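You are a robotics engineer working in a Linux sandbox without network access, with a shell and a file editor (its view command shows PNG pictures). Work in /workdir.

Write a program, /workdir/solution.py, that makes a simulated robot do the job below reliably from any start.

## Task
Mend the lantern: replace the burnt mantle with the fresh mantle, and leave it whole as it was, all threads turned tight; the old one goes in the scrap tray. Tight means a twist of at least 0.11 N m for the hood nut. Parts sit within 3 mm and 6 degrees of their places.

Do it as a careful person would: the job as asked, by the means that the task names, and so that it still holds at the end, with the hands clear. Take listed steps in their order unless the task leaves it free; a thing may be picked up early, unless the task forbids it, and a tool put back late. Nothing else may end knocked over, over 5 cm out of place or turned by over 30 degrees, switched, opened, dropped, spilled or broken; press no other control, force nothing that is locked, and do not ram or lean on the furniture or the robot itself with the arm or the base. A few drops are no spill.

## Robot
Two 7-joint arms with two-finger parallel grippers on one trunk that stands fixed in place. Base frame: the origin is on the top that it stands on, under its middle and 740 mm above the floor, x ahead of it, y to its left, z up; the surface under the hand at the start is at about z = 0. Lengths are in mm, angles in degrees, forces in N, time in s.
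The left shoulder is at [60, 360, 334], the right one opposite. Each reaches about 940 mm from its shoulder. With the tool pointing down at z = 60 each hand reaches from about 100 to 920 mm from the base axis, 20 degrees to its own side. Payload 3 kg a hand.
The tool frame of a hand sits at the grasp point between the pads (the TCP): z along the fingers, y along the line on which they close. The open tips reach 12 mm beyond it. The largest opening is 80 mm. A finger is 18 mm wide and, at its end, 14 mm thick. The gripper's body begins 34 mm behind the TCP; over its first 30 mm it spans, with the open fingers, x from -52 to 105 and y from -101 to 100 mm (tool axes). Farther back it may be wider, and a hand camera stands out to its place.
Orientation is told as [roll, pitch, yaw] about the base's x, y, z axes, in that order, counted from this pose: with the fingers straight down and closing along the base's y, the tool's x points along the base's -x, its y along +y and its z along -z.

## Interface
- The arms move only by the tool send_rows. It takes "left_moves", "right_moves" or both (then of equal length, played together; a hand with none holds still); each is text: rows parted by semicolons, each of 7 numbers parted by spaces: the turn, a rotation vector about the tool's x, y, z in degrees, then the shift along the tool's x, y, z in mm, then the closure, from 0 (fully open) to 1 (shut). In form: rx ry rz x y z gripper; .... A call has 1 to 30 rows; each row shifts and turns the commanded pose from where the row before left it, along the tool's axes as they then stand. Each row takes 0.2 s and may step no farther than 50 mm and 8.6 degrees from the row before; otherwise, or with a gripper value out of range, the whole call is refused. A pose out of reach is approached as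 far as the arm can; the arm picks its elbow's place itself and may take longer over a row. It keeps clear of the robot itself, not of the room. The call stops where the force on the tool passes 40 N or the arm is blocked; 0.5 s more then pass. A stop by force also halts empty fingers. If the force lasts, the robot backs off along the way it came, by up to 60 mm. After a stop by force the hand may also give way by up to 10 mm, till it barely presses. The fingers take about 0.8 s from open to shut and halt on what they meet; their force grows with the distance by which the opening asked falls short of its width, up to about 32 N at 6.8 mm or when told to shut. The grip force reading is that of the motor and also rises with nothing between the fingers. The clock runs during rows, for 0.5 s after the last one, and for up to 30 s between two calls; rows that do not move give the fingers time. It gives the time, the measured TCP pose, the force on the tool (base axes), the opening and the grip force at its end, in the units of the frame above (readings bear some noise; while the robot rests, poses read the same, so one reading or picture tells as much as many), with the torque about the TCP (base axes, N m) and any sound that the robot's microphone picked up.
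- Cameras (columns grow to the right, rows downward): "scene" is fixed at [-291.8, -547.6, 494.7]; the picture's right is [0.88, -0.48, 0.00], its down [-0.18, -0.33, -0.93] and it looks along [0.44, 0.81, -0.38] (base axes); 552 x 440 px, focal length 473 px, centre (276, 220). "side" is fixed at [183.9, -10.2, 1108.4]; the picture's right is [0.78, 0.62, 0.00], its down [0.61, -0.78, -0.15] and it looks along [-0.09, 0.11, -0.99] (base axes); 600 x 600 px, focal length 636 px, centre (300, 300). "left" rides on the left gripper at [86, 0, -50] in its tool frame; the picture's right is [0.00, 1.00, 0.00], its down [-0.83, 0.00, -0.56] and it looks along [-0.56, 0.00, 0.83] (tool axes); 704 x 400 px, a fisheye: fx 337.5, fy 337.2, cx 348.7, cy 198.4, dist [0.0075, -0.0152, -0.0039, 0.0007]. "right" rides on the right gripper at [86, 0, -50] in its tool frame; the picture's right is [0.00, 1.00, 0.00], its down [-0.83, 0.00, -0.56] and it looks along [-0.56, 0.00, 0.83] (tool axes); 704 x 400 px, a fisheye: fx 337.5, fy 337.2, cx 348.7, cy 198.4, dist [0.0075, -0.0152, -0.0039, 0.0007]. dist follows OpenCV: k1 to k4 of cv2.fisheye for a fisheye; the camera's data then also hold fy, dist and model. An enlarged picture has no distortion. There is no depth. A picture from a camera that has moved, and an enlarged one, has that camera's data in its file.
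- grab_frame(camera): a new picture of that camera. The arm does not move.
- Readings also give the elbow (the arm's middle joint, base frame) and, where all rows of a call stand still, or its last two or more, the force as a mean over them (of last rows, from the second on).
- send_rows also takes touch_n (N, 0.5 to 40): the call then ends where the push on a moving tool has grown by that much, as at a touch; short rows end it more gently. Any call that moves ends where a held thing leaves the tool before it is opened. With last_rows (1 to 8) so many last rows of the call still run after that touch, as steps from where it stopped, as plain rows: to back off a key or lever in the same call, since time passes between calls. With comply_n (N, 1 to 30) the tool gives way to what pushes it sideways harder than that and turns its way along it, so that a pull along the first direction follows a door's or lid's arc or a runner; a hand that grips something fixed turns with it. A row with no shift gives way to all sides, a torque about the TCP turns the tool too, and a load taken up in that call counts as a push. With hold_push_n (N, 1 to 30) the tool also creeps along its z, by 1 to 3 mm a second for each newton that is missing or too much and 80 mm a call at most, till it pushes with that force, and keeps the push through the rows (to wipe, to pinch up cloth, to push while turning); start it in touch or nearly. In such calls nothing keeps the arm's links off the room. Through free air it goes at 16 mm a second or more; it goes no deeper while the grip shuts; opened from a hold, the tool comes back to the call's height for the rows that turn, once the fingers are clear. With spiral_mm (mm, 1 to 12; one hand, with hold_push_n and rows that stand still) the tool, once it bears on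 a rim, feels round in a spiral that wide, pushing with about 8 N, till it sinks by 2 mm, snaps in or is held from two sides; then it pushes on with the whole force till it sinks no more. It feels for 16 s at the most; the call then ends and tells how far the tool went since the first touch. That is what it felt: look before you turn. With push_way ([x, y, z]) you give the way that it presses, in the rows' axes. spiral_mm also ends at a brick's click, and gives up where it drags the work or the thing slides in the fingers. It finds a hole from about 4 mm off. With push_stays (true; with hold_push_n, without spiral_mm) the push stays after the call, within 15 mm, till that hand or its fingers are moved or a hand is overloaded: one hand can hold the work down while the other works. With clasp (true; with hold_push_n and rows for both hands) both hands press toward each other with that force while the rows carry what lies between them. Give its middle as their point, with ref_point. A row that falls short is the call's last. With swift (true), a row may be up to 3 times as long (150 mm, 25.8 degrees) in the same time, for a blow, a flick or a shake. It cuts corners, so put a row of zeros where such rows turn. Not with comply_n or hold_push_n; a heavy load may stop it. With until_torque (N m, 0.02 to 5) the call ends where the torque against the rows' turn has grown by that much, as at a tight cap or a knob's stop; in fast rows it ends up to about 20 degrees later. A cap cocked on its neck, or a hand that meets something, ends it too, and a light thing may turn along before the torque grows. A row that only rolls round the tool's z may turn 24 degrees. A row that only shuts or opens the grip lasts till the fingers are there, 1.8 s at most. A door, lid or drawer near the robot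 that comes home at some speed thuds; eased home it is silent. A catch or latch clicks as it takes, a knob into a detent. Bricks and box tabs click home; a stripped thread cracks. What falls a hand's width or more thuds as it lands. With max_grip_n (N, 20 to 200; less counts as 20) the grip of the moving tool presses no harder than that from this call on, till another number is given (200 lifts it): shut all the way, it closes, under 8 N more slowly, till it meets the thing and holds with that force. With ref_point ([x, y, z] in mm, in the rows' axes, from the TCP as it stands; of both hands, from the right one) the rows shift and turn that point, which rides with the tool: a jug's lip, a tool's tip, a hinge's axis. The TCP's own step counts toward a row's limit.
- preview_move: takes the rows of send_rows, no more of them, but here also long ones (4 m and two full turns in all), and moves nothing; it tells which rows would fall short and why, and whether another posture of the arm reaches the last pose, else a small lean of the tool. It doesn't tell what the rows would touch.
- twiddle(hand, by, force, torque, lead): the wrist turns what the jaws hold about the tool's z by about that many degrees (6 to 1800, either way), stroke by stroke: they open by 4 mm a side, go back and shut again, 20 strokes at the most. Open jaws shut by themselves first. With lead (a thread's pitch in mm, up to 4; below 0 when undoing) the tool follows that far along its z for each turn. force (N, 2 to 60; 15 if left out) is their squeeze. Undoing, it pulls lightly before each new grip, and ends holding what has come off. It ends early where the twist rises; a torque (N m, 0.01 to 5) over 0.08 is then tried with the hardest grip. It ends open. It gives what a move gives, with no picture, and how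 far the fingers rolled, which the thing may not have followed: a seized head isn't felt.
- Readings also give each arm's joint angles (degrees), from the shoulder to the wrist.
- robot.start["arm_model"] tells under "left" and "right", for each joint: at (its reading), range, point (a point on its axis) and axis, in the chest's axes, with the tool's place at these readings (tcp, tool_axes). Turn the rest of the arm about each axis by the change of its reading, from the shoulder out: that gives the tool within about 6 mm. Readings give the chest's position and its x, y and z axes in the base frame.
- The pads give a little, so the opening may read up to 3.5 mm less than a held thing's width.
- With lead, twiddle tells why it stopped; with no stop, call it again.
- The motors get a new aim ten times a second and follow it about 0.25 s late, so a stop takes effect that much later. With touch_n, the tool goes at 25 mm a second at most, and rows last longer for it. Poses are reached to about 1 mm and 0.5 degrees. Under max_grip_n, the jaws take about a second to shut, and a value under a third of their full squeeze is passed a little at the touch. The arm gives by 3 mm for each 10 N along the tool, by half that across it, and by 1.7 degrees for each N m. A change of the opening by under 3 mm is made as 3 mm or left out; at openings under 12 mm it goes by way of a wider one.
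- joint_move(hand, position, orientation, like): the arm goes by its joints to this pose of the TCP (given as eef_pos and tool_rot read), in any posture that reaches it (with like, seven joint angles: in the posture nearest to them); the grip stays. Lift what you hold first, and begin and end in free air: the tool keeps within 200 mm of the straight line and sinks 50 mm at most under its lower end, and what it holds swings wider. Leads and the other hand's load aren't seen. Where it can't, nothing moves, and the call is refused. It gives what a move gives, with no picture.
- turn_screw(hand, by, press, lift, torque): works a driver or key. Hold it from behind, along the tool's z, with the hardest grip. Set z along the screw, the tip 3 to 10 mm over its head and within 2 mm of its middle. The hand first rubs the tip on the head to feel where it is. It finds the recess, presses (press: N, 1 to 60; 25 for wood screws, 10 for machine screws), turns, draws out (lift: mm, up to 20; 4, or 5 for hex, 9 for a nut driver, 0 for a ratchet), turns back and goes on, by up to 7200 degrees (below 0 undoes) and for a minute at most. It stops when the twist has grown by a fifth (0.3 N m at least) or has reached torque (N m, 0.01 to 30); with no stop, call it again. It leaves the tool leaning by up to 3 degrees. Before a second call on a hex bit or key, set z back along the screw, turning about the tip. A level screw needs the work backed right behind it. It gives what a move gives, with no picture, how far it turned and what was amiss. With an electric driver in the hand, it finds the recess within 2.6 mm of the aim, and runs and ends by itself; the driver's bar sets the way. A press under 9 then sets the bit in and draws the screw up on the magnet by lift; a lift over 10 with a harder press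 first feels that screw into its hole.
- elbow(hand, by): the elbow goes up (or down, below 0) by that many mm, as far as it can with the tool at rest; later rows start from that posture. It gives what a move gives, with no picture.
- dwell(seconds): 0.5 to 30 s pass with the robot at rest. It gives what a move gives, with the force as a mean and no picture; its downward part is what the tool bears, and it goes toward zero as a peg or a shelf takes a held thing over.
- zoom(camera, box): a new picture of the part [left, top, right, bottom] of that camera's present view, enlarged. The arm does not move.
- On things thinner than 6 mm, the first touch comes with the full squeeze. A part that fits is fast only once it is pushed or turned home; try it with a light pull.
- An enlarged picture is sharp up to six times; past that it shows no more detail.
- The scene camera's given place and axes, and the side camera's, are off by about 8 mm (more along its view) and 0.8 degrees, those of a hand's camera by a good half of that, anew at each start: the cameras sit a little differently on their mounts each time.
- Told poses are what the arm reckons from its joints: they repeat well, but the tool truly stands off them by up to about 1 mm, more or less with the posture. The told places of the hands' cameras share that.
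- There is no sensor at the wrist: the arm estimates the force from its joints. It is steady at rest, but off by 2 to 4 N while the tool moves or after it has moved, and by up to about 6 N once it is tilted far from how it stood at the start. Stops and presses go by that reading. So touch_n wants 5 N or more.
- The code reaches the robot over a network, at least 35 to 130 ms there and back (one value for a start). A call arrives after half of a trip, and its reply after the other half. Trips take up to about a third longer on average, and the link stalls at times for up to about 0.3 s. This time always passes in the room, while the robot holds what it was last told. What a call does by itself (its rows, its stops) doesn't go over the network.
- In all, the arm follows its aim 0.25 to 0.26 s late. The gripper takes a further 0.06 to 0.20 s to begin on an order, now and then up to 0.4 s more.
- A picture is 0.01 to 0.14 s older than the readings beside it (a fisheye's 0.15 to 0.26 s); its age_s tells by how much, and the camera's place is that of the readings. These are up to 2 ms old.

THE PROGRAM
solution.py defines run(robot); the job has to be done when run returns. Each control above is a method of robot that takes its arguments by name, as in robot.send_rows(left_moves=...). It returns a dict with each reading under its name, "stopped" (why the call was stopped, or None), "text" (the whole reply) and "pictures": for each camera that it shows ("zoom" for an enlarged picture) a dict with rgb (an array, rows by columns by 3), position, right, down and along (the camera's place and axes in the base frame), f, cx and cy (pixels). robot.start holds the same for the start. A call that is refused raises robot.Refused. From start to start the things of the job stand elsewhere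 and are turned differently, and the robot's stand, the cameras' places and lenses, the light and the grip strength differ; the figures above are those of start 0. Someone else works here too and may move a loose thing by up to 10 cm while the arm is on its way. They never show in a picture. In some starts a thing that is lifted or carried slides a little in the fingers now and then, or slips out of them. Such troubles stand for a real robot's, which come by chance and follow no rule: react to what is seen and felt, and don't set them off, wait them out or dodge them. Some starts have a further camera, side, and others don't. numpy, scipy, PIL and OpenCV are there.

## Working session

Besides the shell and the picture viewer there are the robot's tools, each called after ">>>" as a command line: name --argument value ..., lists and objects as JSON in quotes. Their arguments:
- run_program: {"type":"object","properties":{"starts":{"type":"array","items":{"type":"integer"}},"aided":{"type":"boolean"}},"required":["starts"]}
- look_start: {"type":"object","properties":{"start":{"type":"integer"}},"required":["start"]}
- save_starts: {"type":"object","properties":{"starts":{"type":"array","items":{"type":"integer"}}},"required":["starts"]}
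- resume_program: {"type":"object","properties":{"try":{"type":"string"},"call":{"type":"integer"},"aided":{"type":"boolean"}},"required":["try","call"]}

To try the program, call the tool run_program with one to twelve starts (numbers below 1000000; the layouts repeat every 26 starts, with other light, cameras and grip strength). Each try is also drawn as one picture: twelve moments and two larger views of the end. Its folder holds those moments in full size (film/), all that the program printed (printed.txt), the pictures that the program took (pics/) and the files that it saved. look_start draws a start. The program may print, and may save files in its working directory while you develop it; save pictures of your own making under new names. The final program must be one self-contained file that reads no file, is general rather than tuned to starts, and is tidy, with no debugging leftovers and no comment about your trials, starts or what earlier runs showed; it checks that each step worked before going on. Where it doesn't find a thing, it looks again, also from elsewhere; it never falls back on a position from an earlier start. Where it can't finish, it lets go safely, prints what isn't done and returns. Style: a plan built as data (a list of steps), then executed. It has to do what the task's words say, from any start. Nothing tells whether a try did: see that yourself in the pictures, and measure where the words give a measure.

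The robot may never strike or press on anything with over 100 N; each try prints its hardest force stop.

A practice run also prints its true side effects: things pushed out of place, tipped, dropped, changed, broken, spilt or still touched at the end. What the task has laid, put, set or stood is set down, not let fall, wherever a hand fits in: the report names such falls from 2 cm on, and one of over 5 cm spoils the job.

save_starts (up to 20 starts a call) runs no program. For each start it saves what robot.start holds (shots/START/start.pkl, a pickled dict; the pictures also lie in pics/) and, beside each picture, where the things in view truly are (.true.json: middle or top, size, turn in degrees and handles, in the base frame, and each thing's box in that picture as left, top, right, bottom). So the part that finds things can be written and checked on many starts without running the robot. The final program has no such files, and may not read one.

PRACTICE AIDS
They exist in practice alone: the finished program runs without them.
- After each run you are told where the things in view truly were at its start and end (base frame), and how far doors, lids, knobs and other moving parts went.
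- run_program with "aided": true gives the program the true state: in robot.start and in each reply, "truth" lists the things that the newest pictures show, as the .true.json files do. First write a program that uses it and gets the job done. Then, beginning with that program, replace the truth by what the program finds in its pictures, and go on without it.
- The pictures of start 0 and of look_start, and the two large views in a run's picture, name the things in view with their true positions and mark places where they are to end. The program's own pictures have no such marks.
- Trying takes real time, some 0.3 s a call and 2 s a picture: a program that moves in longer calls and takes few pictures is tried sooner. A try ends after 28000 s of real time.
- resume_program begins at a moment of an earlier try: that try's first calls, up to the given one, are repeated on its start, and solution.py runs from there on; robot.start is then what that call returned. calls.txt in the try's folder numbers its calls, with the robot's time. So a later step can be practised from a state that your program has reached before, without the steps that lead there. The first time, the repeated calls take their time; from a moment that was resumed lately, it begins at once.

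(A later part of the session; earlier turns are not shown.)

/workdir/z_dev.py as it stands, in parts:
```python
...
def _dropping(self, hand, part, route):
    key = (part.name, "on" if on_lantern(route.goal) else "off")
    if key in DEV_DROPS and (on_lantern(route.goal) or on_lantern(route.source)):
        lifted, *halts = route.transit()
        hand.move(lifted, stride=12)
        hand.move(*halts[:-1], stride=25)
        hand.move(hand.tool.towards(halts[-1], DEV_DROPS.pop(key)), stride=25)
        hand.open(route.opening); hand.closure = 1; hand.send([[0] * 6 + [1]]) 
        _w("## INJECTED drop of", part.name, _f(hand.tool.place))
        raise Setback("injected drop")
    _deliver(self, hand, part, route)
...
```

>>> run_program --starts '[27,29,31,32,33,39,40,41,42,46,24,25]' --aided true

```text
start 27: the program ran to its end; ended at 2334 s after 1932 calls; force stops 0; side effects: none; picture: runs/039_start27/film.png
truly, at the start (base frame, mm): fresh mantle middle [223.0, 303.0, 19.0], turned 158.0 degrees; lantern globe middle [190.0, 50.0, 157.0], turned -90.0 degrees; globe guard middle [190.0, 50.0, 158.0], turned -90.0 degrees; lantern hood middle [190.0, 50.0, 198.0], turned -90.0 degrees; hood nut middle [190.0, 50.0, 216.0], turned -90.0 degrees; burnt mantle middle [190.0, 50.0, 159.0], turned -90.0 degrees; scrap tray inside top [241.0, -202.0, 4.0], turned -79.0 degrees; leaflet middle [556.0, 349.0, 133.0], turned -79.0 degrees
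truly, at the end (base frame, mm): fresh mantle middle [223.0, 303.0, 19.0], turned 158.0 degrees; lantern globe middle [193.0, 57.0, 157.0], turned -86.0 degrees; globe guard middle [257.0, 166.0, 30.0], turned 118.0 degrees; lantern hood middle [354.0, 28.0, 11.0], turned -87.0 degrees; hood nut middle [298.0, 18.0, 7.0], turned 49.0 degrees; burnt mantle middle [193.0, 57.0, 159.0], turned -85.0 degrees; scrap tray inside top [241.0, -202.0, 4.0], turned -79.0 degrees
setbacks 8 ## [1932 t2334 r90] not done: take off the guard; take off the globe; put the burnt mantle in the scrap tray; put on the fresh mantle; put on the glob

start 29: the program ran to its end; ended at 2287 s after 1916 calls; force stops 0; side effects: none; picture: runs/039_start29/film.png
truly, at the start (base frame, mm): fresh mantle middle [233.0, 333.0, 19.0], turned -22.0 degrees; lantern globe middle [190.0, 50.0, 157.0], turned -90.0 degrees; globe guard middle [190.0, 50.0, 158.0], turned -90.0 degrees; lantern hood middle [190.0, 50.0, 198.0], turned -90.0 degrees; hood nut middle [190.0, 50.0, 216.0], turned -90.0 degrees; burnt mantle middle [190.0, 50.0, 159.0], turned -90.0 degrees; scrap tray inside top [75.0, -184.0, 4.0], turned -102.0 degrees; leaflet middle [494.0, 376.0, 133.0], turned -98.0 degrees
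truly, at the end (base frame, mm): fresh mantle middle [233.0, 333.0, 19.0], turned -22.0 degrees; lantern globe middle [191.0, 48.0, 157.0], turned -90.0 degrees; globe guard middle [281.0, -108.0, 30.0], turned -78.0 degrees; lantern hood middle [326.0, 17.0, 11.0], turned -98.0 degrees; hood nut middle [289.0, -9.0, 7.0], turned 14.0 degrees; burnt mantle middle [191.0, 49.0, 159.0], turned -90.0 degrees; scrap tray inside top [75.0, -184.0, 4.0], turned -102.0 degrees
setbacks 8 ## [1916 t2287 r87] not done: take off the guard; take off the globe; put the burnt mantle in the scrap tray; put on the fresh mantle; put on the glob

start 31: the program ran to its end; ended at 2280 s after 1814 calls; force stops 0; side effects: none; picture: runs/039_start31/film.png
truly, at the start (base frame, mm): fresh mantle middle [217.0, -249.0, 19.0], turned -59.0 degrees; lantern globe middle [160.0, -100.0, 157.0], turned 90.0 degrees; globe guard middle [160.0, -100.0, 158.0], turned 90.0 degrees; lantern hood middle [160.0, -100.0, 198.0], turned 90.0 degrees; hood nut middle [160.0, -100.0, 216.0], turned 90.0 degrees; burnt mantle middle [160.0, -100.0, 159.0], turned 90.0 degrees; scrap tray inside top [164.0, 156.0, 4.0], turned 64.0 degrees
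truly, at the end (base frame, mm): fresh mantle middle [217.0, -249.0, 19.0], turned -59.0 degrees; lantern globe middle [160.0, -103.0, 157.0], turned 91.0 degrees; globe guard middle [471.0, 115.0, 29.0], turned 172.0 degrees; lantern hood middle [317.0, -26.0, 11.0], turned 68.0 degrees; hood nut middle [263.0, -57.0, 7.0], turned -147.0 degrees; burnt mantle middle [161.0, -102.0, 159.0], turned 91.0 degrees; scrap tray inside top [163.0, 157.0, 4.0], turned 63.0 degrees
setbacks 8 ## [1814 t2280 r83] not done: take off the guard; take off the globe; put the burnt mantle in the scrap tray; put on the fresh mantle; put on the glob

start 32: the program ran to its end; ended at 652 s after 443 calls; force stops 0; side effects: none; picture: runs/039_start32/film.png
truly, at the start (base frame, mm): fresh mantle middle [223.0, 131.0, 19.0], turned 150.0 degrees; lantern globe middle [240.0, -150.0, 157.0], turned -90.0 degrees; globe guard middle [240.0, -150.0, 158.0], turned -90.0 degrees; lantern hood middle [240.0, -150.0, 198.0], turned -90.0 degrees; hood nut middle [240.0, -150.0, 216.0], turned -90.0 degrees; burnt mantle middle [240.0, -150.0, 159.0], turned -90.0 degrees; scrap tray inside top [242.0, -404.0, 4.0], turned -54.0 degrees; leaflet middle [559.0, 19.0, 133.0], turned -79.0 degrees; scrap tray middle [242.0, -404.0, 15.0], turned -54.0 degrees; lantern base middle [259.0, -150.0, 113.0], turned -90.0 degrees
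truly, at the end (base frame, mm): fresh mantle middle [260.0, -38.0, 12.0], turned 165.0 degrees; lantern globe middle [349.0, 60.0, 28.0], turned -120.0 degrees; globe guard middle [336.0, -230.0, 29.0], turned -75.0 degrees; lantern hood middle [307.0, -46.0, 18.0], turned 102.0 degrees; hood nut middle [314.0, -71.0, 7.0], turned 16.0 degrees; burnt mantle middle [251.0, -399.0, 23.0], turned -59.0 degrees; scrap tray inside top [242.0, -404.0, 4.0], turned -54.0 degrees
setbacks 9 ## [443 t652 r19] not done: put on the fresh mantle; put on the globe; put on the guard; put on the hood; put on the nut; tighten the nut; put the lan

start 33: the program ran to its end; ended at 1147 s after 857 calls; force stops 0; side effects: lan base was pushed out of place; picture: runs/039_start33/film.png
truly, at the start (base frame, mm): fresh mantle middle [90.0, 174.0, 19.0], turned -29.0 degrees; lantern globe middle [190.0, 150.0, 157.0], turned -90.0 degrees; globe guard middle [190.0, 150.0, 158.0], turned -90.0 degrees; lantern hood middle [190.0, 150.0, 198.0], turned -90.0 degrees; hood nut middle [190.0, 150.0, 216.0], turned -90.0 degrees; burnt mantle middle [190.0, 150.0, 159.0], turned -90.0 degrees; scrap tray inside top [207.0, -72.0, 4.0], turned -54.0 degrees; leaflet middle [458.0, 515.0, 133.0], turned -97.0 degrees
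truly, at the end (base frame, mm): fresh mantle middle [92.0, 175.0, 19.0], turned -27.0 degrees; lantern globe middle [287.0, 75.0, 157.0], turned -91.0 degrees; globe guard middle [287.0, 74.0, 158.0], turned -90.0 degrees; lantern hood middle [404.0, -32.0, 19.0], turned -107.0 degrees; hood nut middle [374.0, -15.0, 7.0], turned 23.0 degrees; burnt mantle middle [287.0, 74.0, 159.0], turned -90.0 degrees; scrap tray inside top [207.0, -72.0, 4.0], turned -54.0 degrees
setbacks 8 ## [857 t1147 r39] not done: take off the hood; take off the guard; take off the globe; put the burnt mantle in the scrap tray; put on the fresh mantl

start 39: the program ran to its end; ended at 1162 s after 962 calls; force stops 0; side effects: none; picture: runs/039_start39/film.png
truly, at the start (base frame, mm): fresh mantle middle [289.0, 180.0, 19.0], turned 94.0 degrees; lantern globe middle [190.0, 50.0, 157.0], turned -90.0 degrees; globe guard middle [190.0, 50.0, 158.0], turned -90.0 degrees; lantern hood middle [190.0, 50.0, 198.0], turned -90.0 degrees; hood nut middle [190.0, 50.0, 216.0], turned -90.0 degrees; burnt mantle middle [190.0, 50.0, 159.0], turned -90.0 degrees; scrap tray inside top [281.0, -177.0, 4.0], turned -106.0 degrees; leaflet middle [580.0, 281.0, 133.0], turned -96.0 degrees; scrap tray middle [281.0, -177.0, 15.0], turned -106.0 degrees
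truly, at the end (base frame, mm): fresh mantle middle [289.0, 180.0, 19.0], turned 94.0 degrees; lantern globe middle [191.0, 47.0, 157.0], turned -90.0 degrees; globe guard middle [191.0, 47.0, 158.0], turned -91.0 degrees; lantern hood middle [350.0, 26.0, 18.0], turned -95.0 degrees; hood nut middle [311.0, 18.0, 7.0], turned 36.0 degrees; burnt mantle middle [191.0, 47.0, 159.0], turned -90.0 degrees; scrap tray inside top [281.0, -177.0, 4.0], turned -106.0 degrees
setbacks 7 ## [962 t1162 r44] not done: take off the hood; take off the guard; take off the globe; put the burnt mantle in the scrap tray; put on the fresh mantl

start 40: the program ran to its end; ended at 1504 s after 1058 calls; force stops 0; side effects: none; picture: runs/039_start40/film.png
truly, at the start (base frame, mm): fresh mantle middle [243.0, -217.0, 19.0], turned -72.0 degrees; lantern globe middle [160.0, 0.0, 157.0], turned 90.0 degrees; globe guard middle [160.0, 0.0, 158.0], turned 90.0 degrees; lantern hood middle [160.0, 0.0, 198.0], turned 90.0 degrees; hood nut middle [160.0, 0.0, 216.0], turned 90.0 degrees; burnt mantle middle [160.0, 0.0, 159.0], turned 90.0 degrees; scrap tray inside top [185.0, 201.0, 4.0], turned 104.0 degrees
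truly, at the end (base frame, mm): fresh mantle middle [161.0, -6.0, 159.0], turned -59.0 degrees; lantern globe middle [160.0, -6.0, 157.0], turned 15.0 degrees; globe guard middle [160.0, -5.0, 158.0], turned 42.0 degrees; lantern hood middle [161.0, -5.0, 198.0], turned 80.0 degrees; hood nut middle [160.0, -6.0, 216.0], turned 112.0 degrees; burnt mantle middle [198.0, 203.0, 23.0], turned 71.0 degrees; scrap tray inside top [185.0, 201.0, 4.0], turned 104.0 degrees
setbacks 5 ## [1058 t1504 r50] the lantern is mended

start 41: the program ran to its end; ended at 1160 s after 875 calls; force stops 0; side effects: none; picture: runs/039_start41/film.png
truly, at the start (base frame, mm): fresh mantle middle [232.0, 66.0, 19.0], turned -45.0 degrees; lantern globe middle [190.0, -50.0, 157.0], turned -90.0 degrees; globe guard middle [190.0, -50.0, 158.0], turned -90.0 degrees; lantern hood middle [190.0, -50.0, 198.0], turned -90.0 degrees; hood nut middle [190.0, -50.0, 216.0], turned -90.0 degrees; burnt mantle middle [190.0, -50.0, 159.0], turned -90.0 degrees; scrap tray inside top [265.0, -231.0, 4.0], turned -99.0 degrees; leaflet middle [551.0, 234.0, 133.0], turned -82.0 degrees
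truly, at the end (base frame, mm): fresh mantle middle [232.0, 66.0, 19.0], turned -45.0 degrees; lantern globe middle [193.0, -52.0, 157.0], turned -88.0 degrees; globe guard middle [193.0, -52.0, 158.0], turned -89.0 degrees; lantern hood middle [324.0, -101.0, 18.0], turned -89.0 degrees; hood nut middle [327.0, -57.0, 7.0], turned 41.0 degrees; scrap tray inside top [265.0, -231.0, 4.0], turned -99.0 degrees
setbacks 7 ## [875 t1160 r40] not done: take off the hood; take off the guard; take off the globe; put the burnt mantle in the scrap tray; put on the fresh mantl

start 42: the program ran to its end; ended at 2549 s after 1927 calls; force stops 0; side effects: none; picture: runs/039_start42/film.png
truly, at the start (base frame, mm): fresh mantle middle [188.0, 304.0, 19.0], turned -175.0 degrees; lantern globe middle [190.0, 150.0, 157.0], turned -90.0 degrees; globe guard middle [190.0, 150.0, 158.0], turned -90.0 degrees; lantern hood middle [190.0, 150.0, 198.0], turned -90.0 degrees; hood nut middle [190.0, 150.0, 216.0], turned -90.0 degrees; burnt mantle middle [190.0, 150.0, 159.0], turned -90.0 degrees; scrap tray inside top [171.0, -72.0, 4.0], turned -119.0 degrees; leaflet middle [445.0, 446.0, 133.0], turned -98.0 degrees
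truly, at the end (base frame, mm): fresh mantle middle [379.0, 1.0, 12.0], turned -150.0 degrees; lantern globe middle [202.0, 108.0, 157.0], turned -88.0 degrees; globe guard middle [609.0, -356.0, 30.0], turned 148.0 degrees; lantern hood middle [317.0, -44.0, 25.0], turned -98.0 degrees; hood nut middle [316.0, -48.0, 7.0], turned 35.0 degrees; burnt mantle middle [202.0, 107.0, 159.0], turned -89.0 degrees
setbacks 9 ## [1927 t2549 r90] not done: take off the guard; take off the globe; put the burnt mantle in the scrap tray; put on the fresh mantle; put on the glob

start 46: the program ran to its end; ended at 1115 s after 857 calls; force stops 0; side effects: none; picture: runs/039_start46/film.png
truly, at the start (base frame, mm): fresh mantle middle [163.0, 80.0, 19.0], turned 17.0 degrees; lantern globe middle [240.0, -150.0, 157.0], turned -90.0 degrees; globe guard middle [240.0, -150.0, 158.0], turned -90.0 degrees; lantern hood middle [240.0, -150.0, 198.0], turned -90.0 degrees; hood nut middle [240.0, -150.0, 216.0], turned -90.0 degrees; burnt mantle middle [240.0, -150.0, 159.0], turned -90.0 degrees; scrap tray inside top [262.0, -330.0, 4.0], turned -120.0 degrees; leaflet middle [581.0, 114.0, 133.0], turned -85.0 degrees
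truly, at the end (base frame, mm): fresh mantle middle [163.0, 80.0, 19.0], turned 17.0 degrees; lantern globe middle [241.0, -151.0, 157.0], turned -90.0 degrees; globe guard middle [241.0, -149.0, 158.0], turned -90.0 degrees; lantern hood middle [323.0, -42.0, 20.0], turned -89.0 degrees; hood nut middle [328.0, -73.0, 7.0], turned 43.0 degrees; burnt mantle middle [241.0, -150.0, 159.0], turned -89.0 degrees; scrap tray inside top [262.0, -330.0, 4.0], turned -120.0 degrees
setbacks 7 ## [857 t1115 r39] not done: take off the hood; take off the guard; take off the globe; put the burnt mantle in the scrap tray; put on the fresh mantl

start 24: the program ran to its end; ended at 1704 s after 1223 calls; force stops 0; side effects: none; picture: runs/039_start24/film.png
truly, at the start (base frame, mm): fresh mantle middle [276.0, 337.0, 19.0], turned 143.0 degrees; lantern globe middle [240.0, 200.0, 157.0], turned -90.0 degrees; globe guard middle [240.0, 200.0, 158.0], turned -90.0 degrees; lantern hood middle [240.0, 200.0, 198.0], turned -90.0 degrees; hood nut middle [240.0, 200.0, 216.0], turned -90.0 degrees; burnt mantle middle [240.0, 200.0, 159.0], turned -90.0 degrees; scrap tray inside top [134.0, -41.0, 4.0], turned -64.0 degrees; leaflet middle [502.0, 506.0, 133.0], turned -86.0 degrees; lantern base middle [259.0, 200.0, 113.0], turned -90.0 degrees
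truly, at the end (base frame, mm): fresh mantle middle [242.0, 201.0, 159.0], turned 176.0 degrees; lantern globe middle [242.0, 201.0, 157.0], turned 142.0 degrees; globe guard middle [242.0, 201.0, 158.0], turned -90.0 degrees; lantern hood middle [242.0, 201.0, 198.0], turned -99.0 degrees; hood nut middle [242.0, 201.0, 216.0], turned -82.0 degrees; burnt mantle middle [146.0, -36.0, 23.0], turned -73.0 degrees; scrap tray inside top [134.0, -41.0, 4.0], turned -64.0 degrees
setbacks 6 ## [1223 t1704 r58] the lantern is mended

start 25: the program ran to its end; ended at 646 s after 440 calls; force stops 0; side effects: none; picture: runs/039_start25/film.png
truly, at the start (base frame, mm): fresh mantle middle [333.0, -167.0, 12.0], turned 176.0 degrees; lantern globe middle [160.0, -100.0, 157.0], turned 90.0 degrees; globe guard middle [160.0, -100.0, 158.0], turned 90.0 degrees; lantern hood middle [160.0, -100.0, 198.0], turned 90.0 degrees; hood nut middle [160.0, -100.0, 216.0], turned 90.0 degrees; burnt mantle middle [160.0, -100.0, 159.0], turned 90.0 degrees; scrap tray inside top [169.0, 85.0, 4.0], turned 79.0 degrees
truly, at the end (base frame, mm): 
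setbacks 9 ## [440 t646 r28] not done: put on the fresh mantle; put on the globe; put on the guard; put on the hood; put on the nut; tighten the nut; put the lan
```

```bash
cd /workdir; for d in $(ls -d runs/039_start* | sort -V); do echo "== ${d##*_}"; grep -E '^##' $d/log.txt | grep -E 'setback|INJ|CRASH' | grep -v 'injected drop' | sed 's/## //; s/ t[0-9]* r[0-9]*\]   setback:/]/; s/INJECTED drop of/DROP/' | cut -c1-75 | tr '\n' ';' | cut -c1-620; echo; done
```

```text
== start24
DROP hood nut (312.6,107.9,179.9);DROP hood (326.4,95.6,185.9);DROP guard (293.2,38.8,209.2);DROP fresh mantle (294.2,268.5,177.6);DROP globe (355.7,156.0,203.6);[756] the globe was not found;

== start25
DROP hood nut (275.0,-4.4,179.6);DROP hood (273.0,-4.0,186.2);DROP guard (278.7,16.2,208.8);DROP fresh mantle (269.5,-159.6,175.3);[437] there is no room to work in;[437] there is no room to work in;[437] there is no room to work in;[437] there is no room to work in;[437] there is no room to work in;

== start27
DROP hood nut (296.6,19.3,179.3);DROP hood (325.2,22.8,185.6);DROP guard (314.8,121.3,208.4);[646] the guard was not found;[972] the guard was not found;[1288] the guard was not found;[1611] the guard was not found;[1930] the guard was not found;

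== start29
DROP hood nut (295.0,-3.3,179.8);DROP hood (324.9,18.8,185.8);DROP guard (294.2,-56.9,208.6);[643] the guard was not found;[956] the guard was not found;[1274] the guard was not found;[1592] the guard was not found;[1914] the guard was not found;

== start31
DROP hood nut (265.6,-55.1,179.8);DROP hood (277.6,-38.9,185.6);DROP guard (279.2,15.5,208.6);[630] the guard was not found;[926] the guard was not found;[1219] the guard was not found;[1522] the guard was not found;[1812] the guard was not found;

== start32
DROP hood nut (314.6,-68.8,179.5);DROP hood (308.5,-37.7,185.9);DROP guard (337.4,-228.6,209.5);DROP fresh mantle (266.7,-9.2,177.3);[439] there is no room to work in;[439] there is no room to work in;[439] there is no room to work in;[439] there is no room to work in;[439] there is no room to work in;

== start33
[110] the right arm stopped: stopped in row 5 (right hand): the held thing ;DROP hood nut (365.4,-12.4,179.3);DROP hood (379.5,-25.7,186.3);[436] the hood was not found;[540] the hood was not found;[644] the hood was not found;[751] the hood was not found;[854] the hood was not found;

== start39
DROP hood nut (310.4,17.6,179.7);DROP hood (325.1,17.7,186.1);[434] the hood was not found;[566] the hood was not found;[702] the hood was not found;[831] the hood was not found;[959] the hood was not found;

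== start40
DROP hood nut (281.4,18.1,179.6);DROP hood (295.4,17.6,186.2);DROP guard (280.6,96.1,208.6);DROP fresh mantle (233.1,-93.0,177.4);DROP globe (272.7,-16.7,203.6);

== start41
DROP hood nut (326.6,-56.5,179.4);DROP hood (324.3,-93.4,185.5);[413] the hood was not found;[528] the hood was not found;[640] the hood was not found;[753] the hood was not found;[872] the hood was not found;

== start42
[102] the fresh mantle is not where it was expected;DROP hood nut (317.9,-51.7,180.4);DROP hood (317.4,-52.7,185.7);DROP guard (273.6,-80.6,209.4);[733] the guard was not found;[1033] the guard was not found;[1332] the guard was not found;[1631] the guard was not found;[1924] the guard was not found;

== start46
DROP hood nut (330.8,-72.1,179.5);DROP hood (326.6,-40.4,186.2);[418] the hood was not found;[531] the hood was not found;[637] the hood was not found;[751] the hood was not found;[855] the hood was not found;
```

```bash
cd /workdir && awk '/INJECTED drop of guard/{f=1} f' runs/039_start27/log.txt | grep -v ' zoom ' | sed 's/ q (.*//' | cut -c1-150 | head -40; ls runs/039_start27/pics | grep -v zoom | grep png | tr '\n' ' ' | cut -c1-600
```

```text
## INJECTED drop of guard (314.8,121.3,208.4)
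## [322 t470 r13]   setback: injected drop
323 right send_ t471 r1  (314.8,121.3,208.4) h275 t40 F (-1.0,-0.4,4.0) M (0.26,0.13,-0.06) w12.2
324 right send_ t475 r18 {'touch_n': 7} (312.1,149.5,243.6) h275 t40 F (1.3,0.7,1.3) M (0.10,0.35,-0.13) w12.2
325 left joint t476 r1  (-65.1,564.7,804.1) h301 t6 F (-2.0,1.8,-0.9) M (-0.21,-0.17,0.04) w80.0
326 right joint t478 r1  (314.7,120.9,269.5) h280 t20 F (1.1,0.9,2.5) M (0.03,0.33,-0.18) w12.2
   route right of 12 cost 0.11 src (315,121,270) goal (315,121,270) open 80 h280 t20 lift 0.0
327 right grab_frame 
   fit 328 guard foot (322.9,108.8,-0.0) ax (0.00,0.00,1.00) yaw0 moved (-1.9,-2.5,-0.0) score 0.02 ERR (65.9,-57.2,-1.0) tilt90
344 left joint t494 r1  (-65.0,564.6,804.1) h301 t6 F (-2.1,1.8,-0.7) M (-0.19,-0.14,0.04) w80.0
345 right joint t497 r1  (229.6,0.0,440.1) h195 t30 F (-0.4,0.9,0.8) M (-0.09,0.00,0.00) w12.2
   route right of 12 cost 0.12 src (230,0,440) goal (230,0,440) open 80 h195 t30 lift 0.0
346 right grab_frame 
   fit 347 guard foot (325.2,112.6,-0.1) ax (0.00,0.00,1.00) yaw0 moved (0.4,-0.7,-0.1) score 0.03 ERR (68.2,-53.4,-1.1) tilt90
   fit 378 guard foot (282.1,178.5,28.8) ax (-0.88,-0.47,0.00) yaw28 moved (0.2,-0.1,-0.9) score 0.34 ERR (-0.6,-1.1,-1.2) tilt90
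   fit 379 guard foot (-94.8,71.3,29.8) ax (-0.07,-1.00,0.00) yaw86 moved (-1.1,-0.6,-0.3) score 0.25 ERR (-353.8,-123.6,-0.2) tilt90
380 left joint t526 r1  (-65.1,564.7,804.1) h301 t6 F (-1.4,1.6,-1.0) M (-0.09,-0.03,-0.04) w80.0
381 right joint t528 r1  (330.4,220.1,440.0) h165 t22 F (0.5,-0.1,2.0) M (-0.17,0.01,0.01) w12.2
   route right of 12 cost 0.13 src (330,220,440) goal (330,220,440) open 80 h165 t22 lift 0.0
382 right grab_frame 
   fit 383 guard foot (321.3,113.1,-0.1) ax (0.00,0.00,1.00) yaw0 moved (0.5,-0.2,-0.1) score 0.02 ERR (64.3,-52.9,-1.1) tilt90
   fit 413 guard foot (214.4,246.8,41.8) ax (-1.00,0.01,0.00) yaw-1 moved (-0.2,-0.5,-0.0) score 0.18 ERR (-71.6,81.1,11.8) tilt90
414 left joint t563 r1  (-65.1,564.7,804.1) h301 t6 F (-1.7,2.7,-0.8) M (-0.19,-0.07,-0.15) w80.0
415 right joint t566 r1  (329.7,-220.0,440.2) h180 t22 F (1.7,1.2,0.5) M (-0.24,0.31,0.05) w12.2
   route right of 12 cost 0.12 src (330,-220,440) goal (330,-220,440) open 80 h180 t22 lift 0.0
416 right grab_frame 
   fit 417 guard foot (323.2,111.0,0.2) ax (0.00,0.00,1.00) yaw0 moved (0.4,-0.3,0.2) score 0.03 ERR (66.2,-55.0,-0.8) tilt90
   fit 445 guard foot (282.9,179.0,28.7) ax (-0.89,-0.46,0.00) yaw28 moved (-0.1,1.0,-1.1) score 0.34 ERR (0.2,-0.4,-1.3) tilt90
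   fit 446 guard foot (282.9,178.9,28.9) ax (-0.89,-0.46,0.00) yaw28 moved (-0.1,0.9,-1.1) score 0.33 ERR (0.2,-0.5,-1.1) tilt90
   fit 447 guard foot (282.9,179.4,28.6) ax (-0.89,-0.46,0.00) yaw28 moved (0.2,0.4,-0.8) score 0.36 ERR (0.2,-0.1,-1.4) tilt90
448 left joint t600 r1  (-65.0,564.7,804.1) h301 t6 F (-0.6,2.4,-1.2) M (-0.29,-0.07,-0.15) w80.0
449 right joint t602 r1  (149.5,-0.4,299.8) h195 t30 F (0.6,0.3,2.6) M (-0.12,-0.03,0.13) w12.2
   route right of 12 cost 0.14 src (150,0,300) goal (150,0,300) open 80 h195 t30 lift 0.0
450 right grab_frame 
   fit 451 guard foot (314.4,132.8,0.3) ax (0.00,0.00,1.00) yaw0 moved (-0.4,1.5,0.3) score 0.04 ERR (57.4,-33.2,-0.7) tilt90
471 right joint t627 r1  (330.0,-220.0,439.5) h180 t22 F (0.6,0.3,0.2) M (-0.22,0.15,-0.04) w12.2
472 right joint t629 r1  (358.0,-491.7,591.9) h140 t16 F (-1.0,0.1,1.6) M (-0.16,-0.15,0.16) w12.2
473 right joint t631 r1  (147.0,-647.5,717.9) h99 t11 F (-1.1,-0.2,0.6) M (0.03,0.18,0.02) w12.2
474 right joint t634 r1  (-64.6,-564.9,803.8) h59 t6 F (0.5,1.0,1.3) M (0.02,0.19,0.11) w12.2
475 left joint t636 r1  (185.1,593.1,691.6) h250 t14 F (-0.8,2.0,0.1) M (-0.12,0.03,0.11) w80.0
000_left.png 000_right.png 000_scene.png 000_side.png 011_left.png 022_left.png 025_left.png 028_right.png 031_right.png 033_right.png 082_right.png 096_right.png 1016_right.png 1036_right.png 1060_right.png 1092_right.png 1125_right.png 113_right.png 1159_right.png 1188_left.png 1214_right.png 1236_right.png 1262_right.png 1283_right.png 1313_left.png 1337_right.png 1356_right.png 1379_right.png 1413_right.png 1446_right.png 1480_right.png 1509_left.png 1536_right.png 1560_right.png 1586_right.png 1609_right.png 1640_left.png 1664_right.png 1683_right.png 1706_right.png 1738_right.png 1771_ri
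```

```bash
cd /workdir; ls; wc -l src/*.py; cat mk.sh; cat sb2.sh; cat lg.sh; cat off.py; cat zp.py
```

```text
dev.py
e.py
ex1.py
fit.py
lay.py
lg.sh
lib0.py
log.sh
mk.sh
mont.py
off.py
p.sh
pics
runs
sb.sh
sb2.sh
shots
show.py
solution.py
src
src_bak034
src_bak036
start0
sub.py
summ.py
t1.py
t10.py
t11.py
t12.py
t13.py
t14.py
t15.py
t16.py
t17.py
t18.py
t19.py
t2.py
t20.py
t21.py
t22.py
t23.py
t24.py
t25.py
t26.py
t27.py
t28.py
t29.py
t3.py
t30.py
t31.py
t32.py
t33.py
t34.py
t35.py
t36.py
t37.py
t38.py
t39.py
t4.py
t40.py
t41.py
t42.py
t43.py
t44.py
t45.py
t46.py
t47.py
t48.py
t49.py
t5.py
t50.py
t51.py
t52.py
t53.py
t54.py
t6.py
t7.py
t8.py
t9.py
v
why.py
z_dev.py
zp.py
  148 src/a_base.py
  128 src/b_arm.py
  190 src/c_see.py
  121 src/d_things.py
  186 src/e_world.py
  213 src/f_route.py
  212 src/g_hand.py
  252 src/h_find.py
  474 src/i_job.py
 1924 total
cd /workdir; (cat src/*.py; cat z_dev.py; echo "DEV_STEPS = ${1:-0}; DEV_SETBACKS = ${2:-99}"; echo "$3") > solution.py; python3 -c "exec(open('/workdir/solution.py').read().replace('open(\"log.txt\"','open(\"/tmp/log.txt\"'))" && echo ok
for d in $(ls -d runs/$1_start* | sort -V); do echo "== ${d##*_}"; grep -E '^##' $d/log.txt | awk '/setback|CRASH|not done|is mended/{ if (p!="") print "    in:" p; p=""; print substr($0,4,'${2:-150}'); next} /^## \[/{sub(/^## \[[^]]*\]/,""); p=$0}'; done
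# lg.sh run start from to [width]
awk -v a=$3 -v b=$4 '{ if ($1 ~ /^[0-9]+$/) n=$1; if (n>=a && n<=b) print }' runs/$1_start$2/log.txt | grep -v ' zoom ' | sed 's/send_ /s /; s/  */ /g' | cut -c1-${5:-200}
from t11 import *
import time
class R:
    class Refused(Exception): pass
def offline(d):
    s=int(d.split('start')[1]); r=R(); r.start=pickle.load(open(f'shots/{s%26}/start.pkl','rb')); job=Job(r); w=job.world
    D=pickle.load(open(d+'/fits.pkl','rb')); N={t.name:t for t in (LANTERN,TRAY,BLOCK,LEAFLET,*SMALL_THINGS)}
    w.poses={N[k]:Pose(*v) for k,v in D['poses'].items()}; F=frame(s%26)
    w.stack={N[k]:v for k,v in D['stack'].items()} if 'stack' in D else {p:p.seat for p in PARTS if p not in w.poses}
    w.hedge=[Solid(F@upright((1362,0,0)),0,3000,(1000,3000))]; w.chart(D['bare'])
    job.crew.choose_rests()
    for h in job.crew.hands: h.calibrated=True; h.readings[h.name+'_joint angles']=h.arm.rest
    return job,D
from off import *
import glob,json,re,sys
from PIL import Image
def zooms(d):
    calls=[int(l.split()[0]) for l in open(d+'/log.txt') if re.match(r'\d+ \w+ zoom',l)]
    files=sorted(glob.glob(d+'/pics/*_zoom.json'),key=lambda f:int(f.split('/')[-1].split('_')[0]))
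    return dict(zip(calls,files)) if len(calls)==len(files) else {}
def view_of(Z,f):
    j=json.load(open(Z[f['n']])); j['rgb']=np.array(Image.open(Z[f['n']].replace('.json','.png')).convert('RGB')); return View(j,Pose(*f['camera']))
N={t.name:t for t in (LANTERN,TRAY,BLOCK,LEAFLET,*SMALL_THINGS)}
TN={"hood":"lantern hood","guard":"globe guard","globe":"lantern globe"}
```

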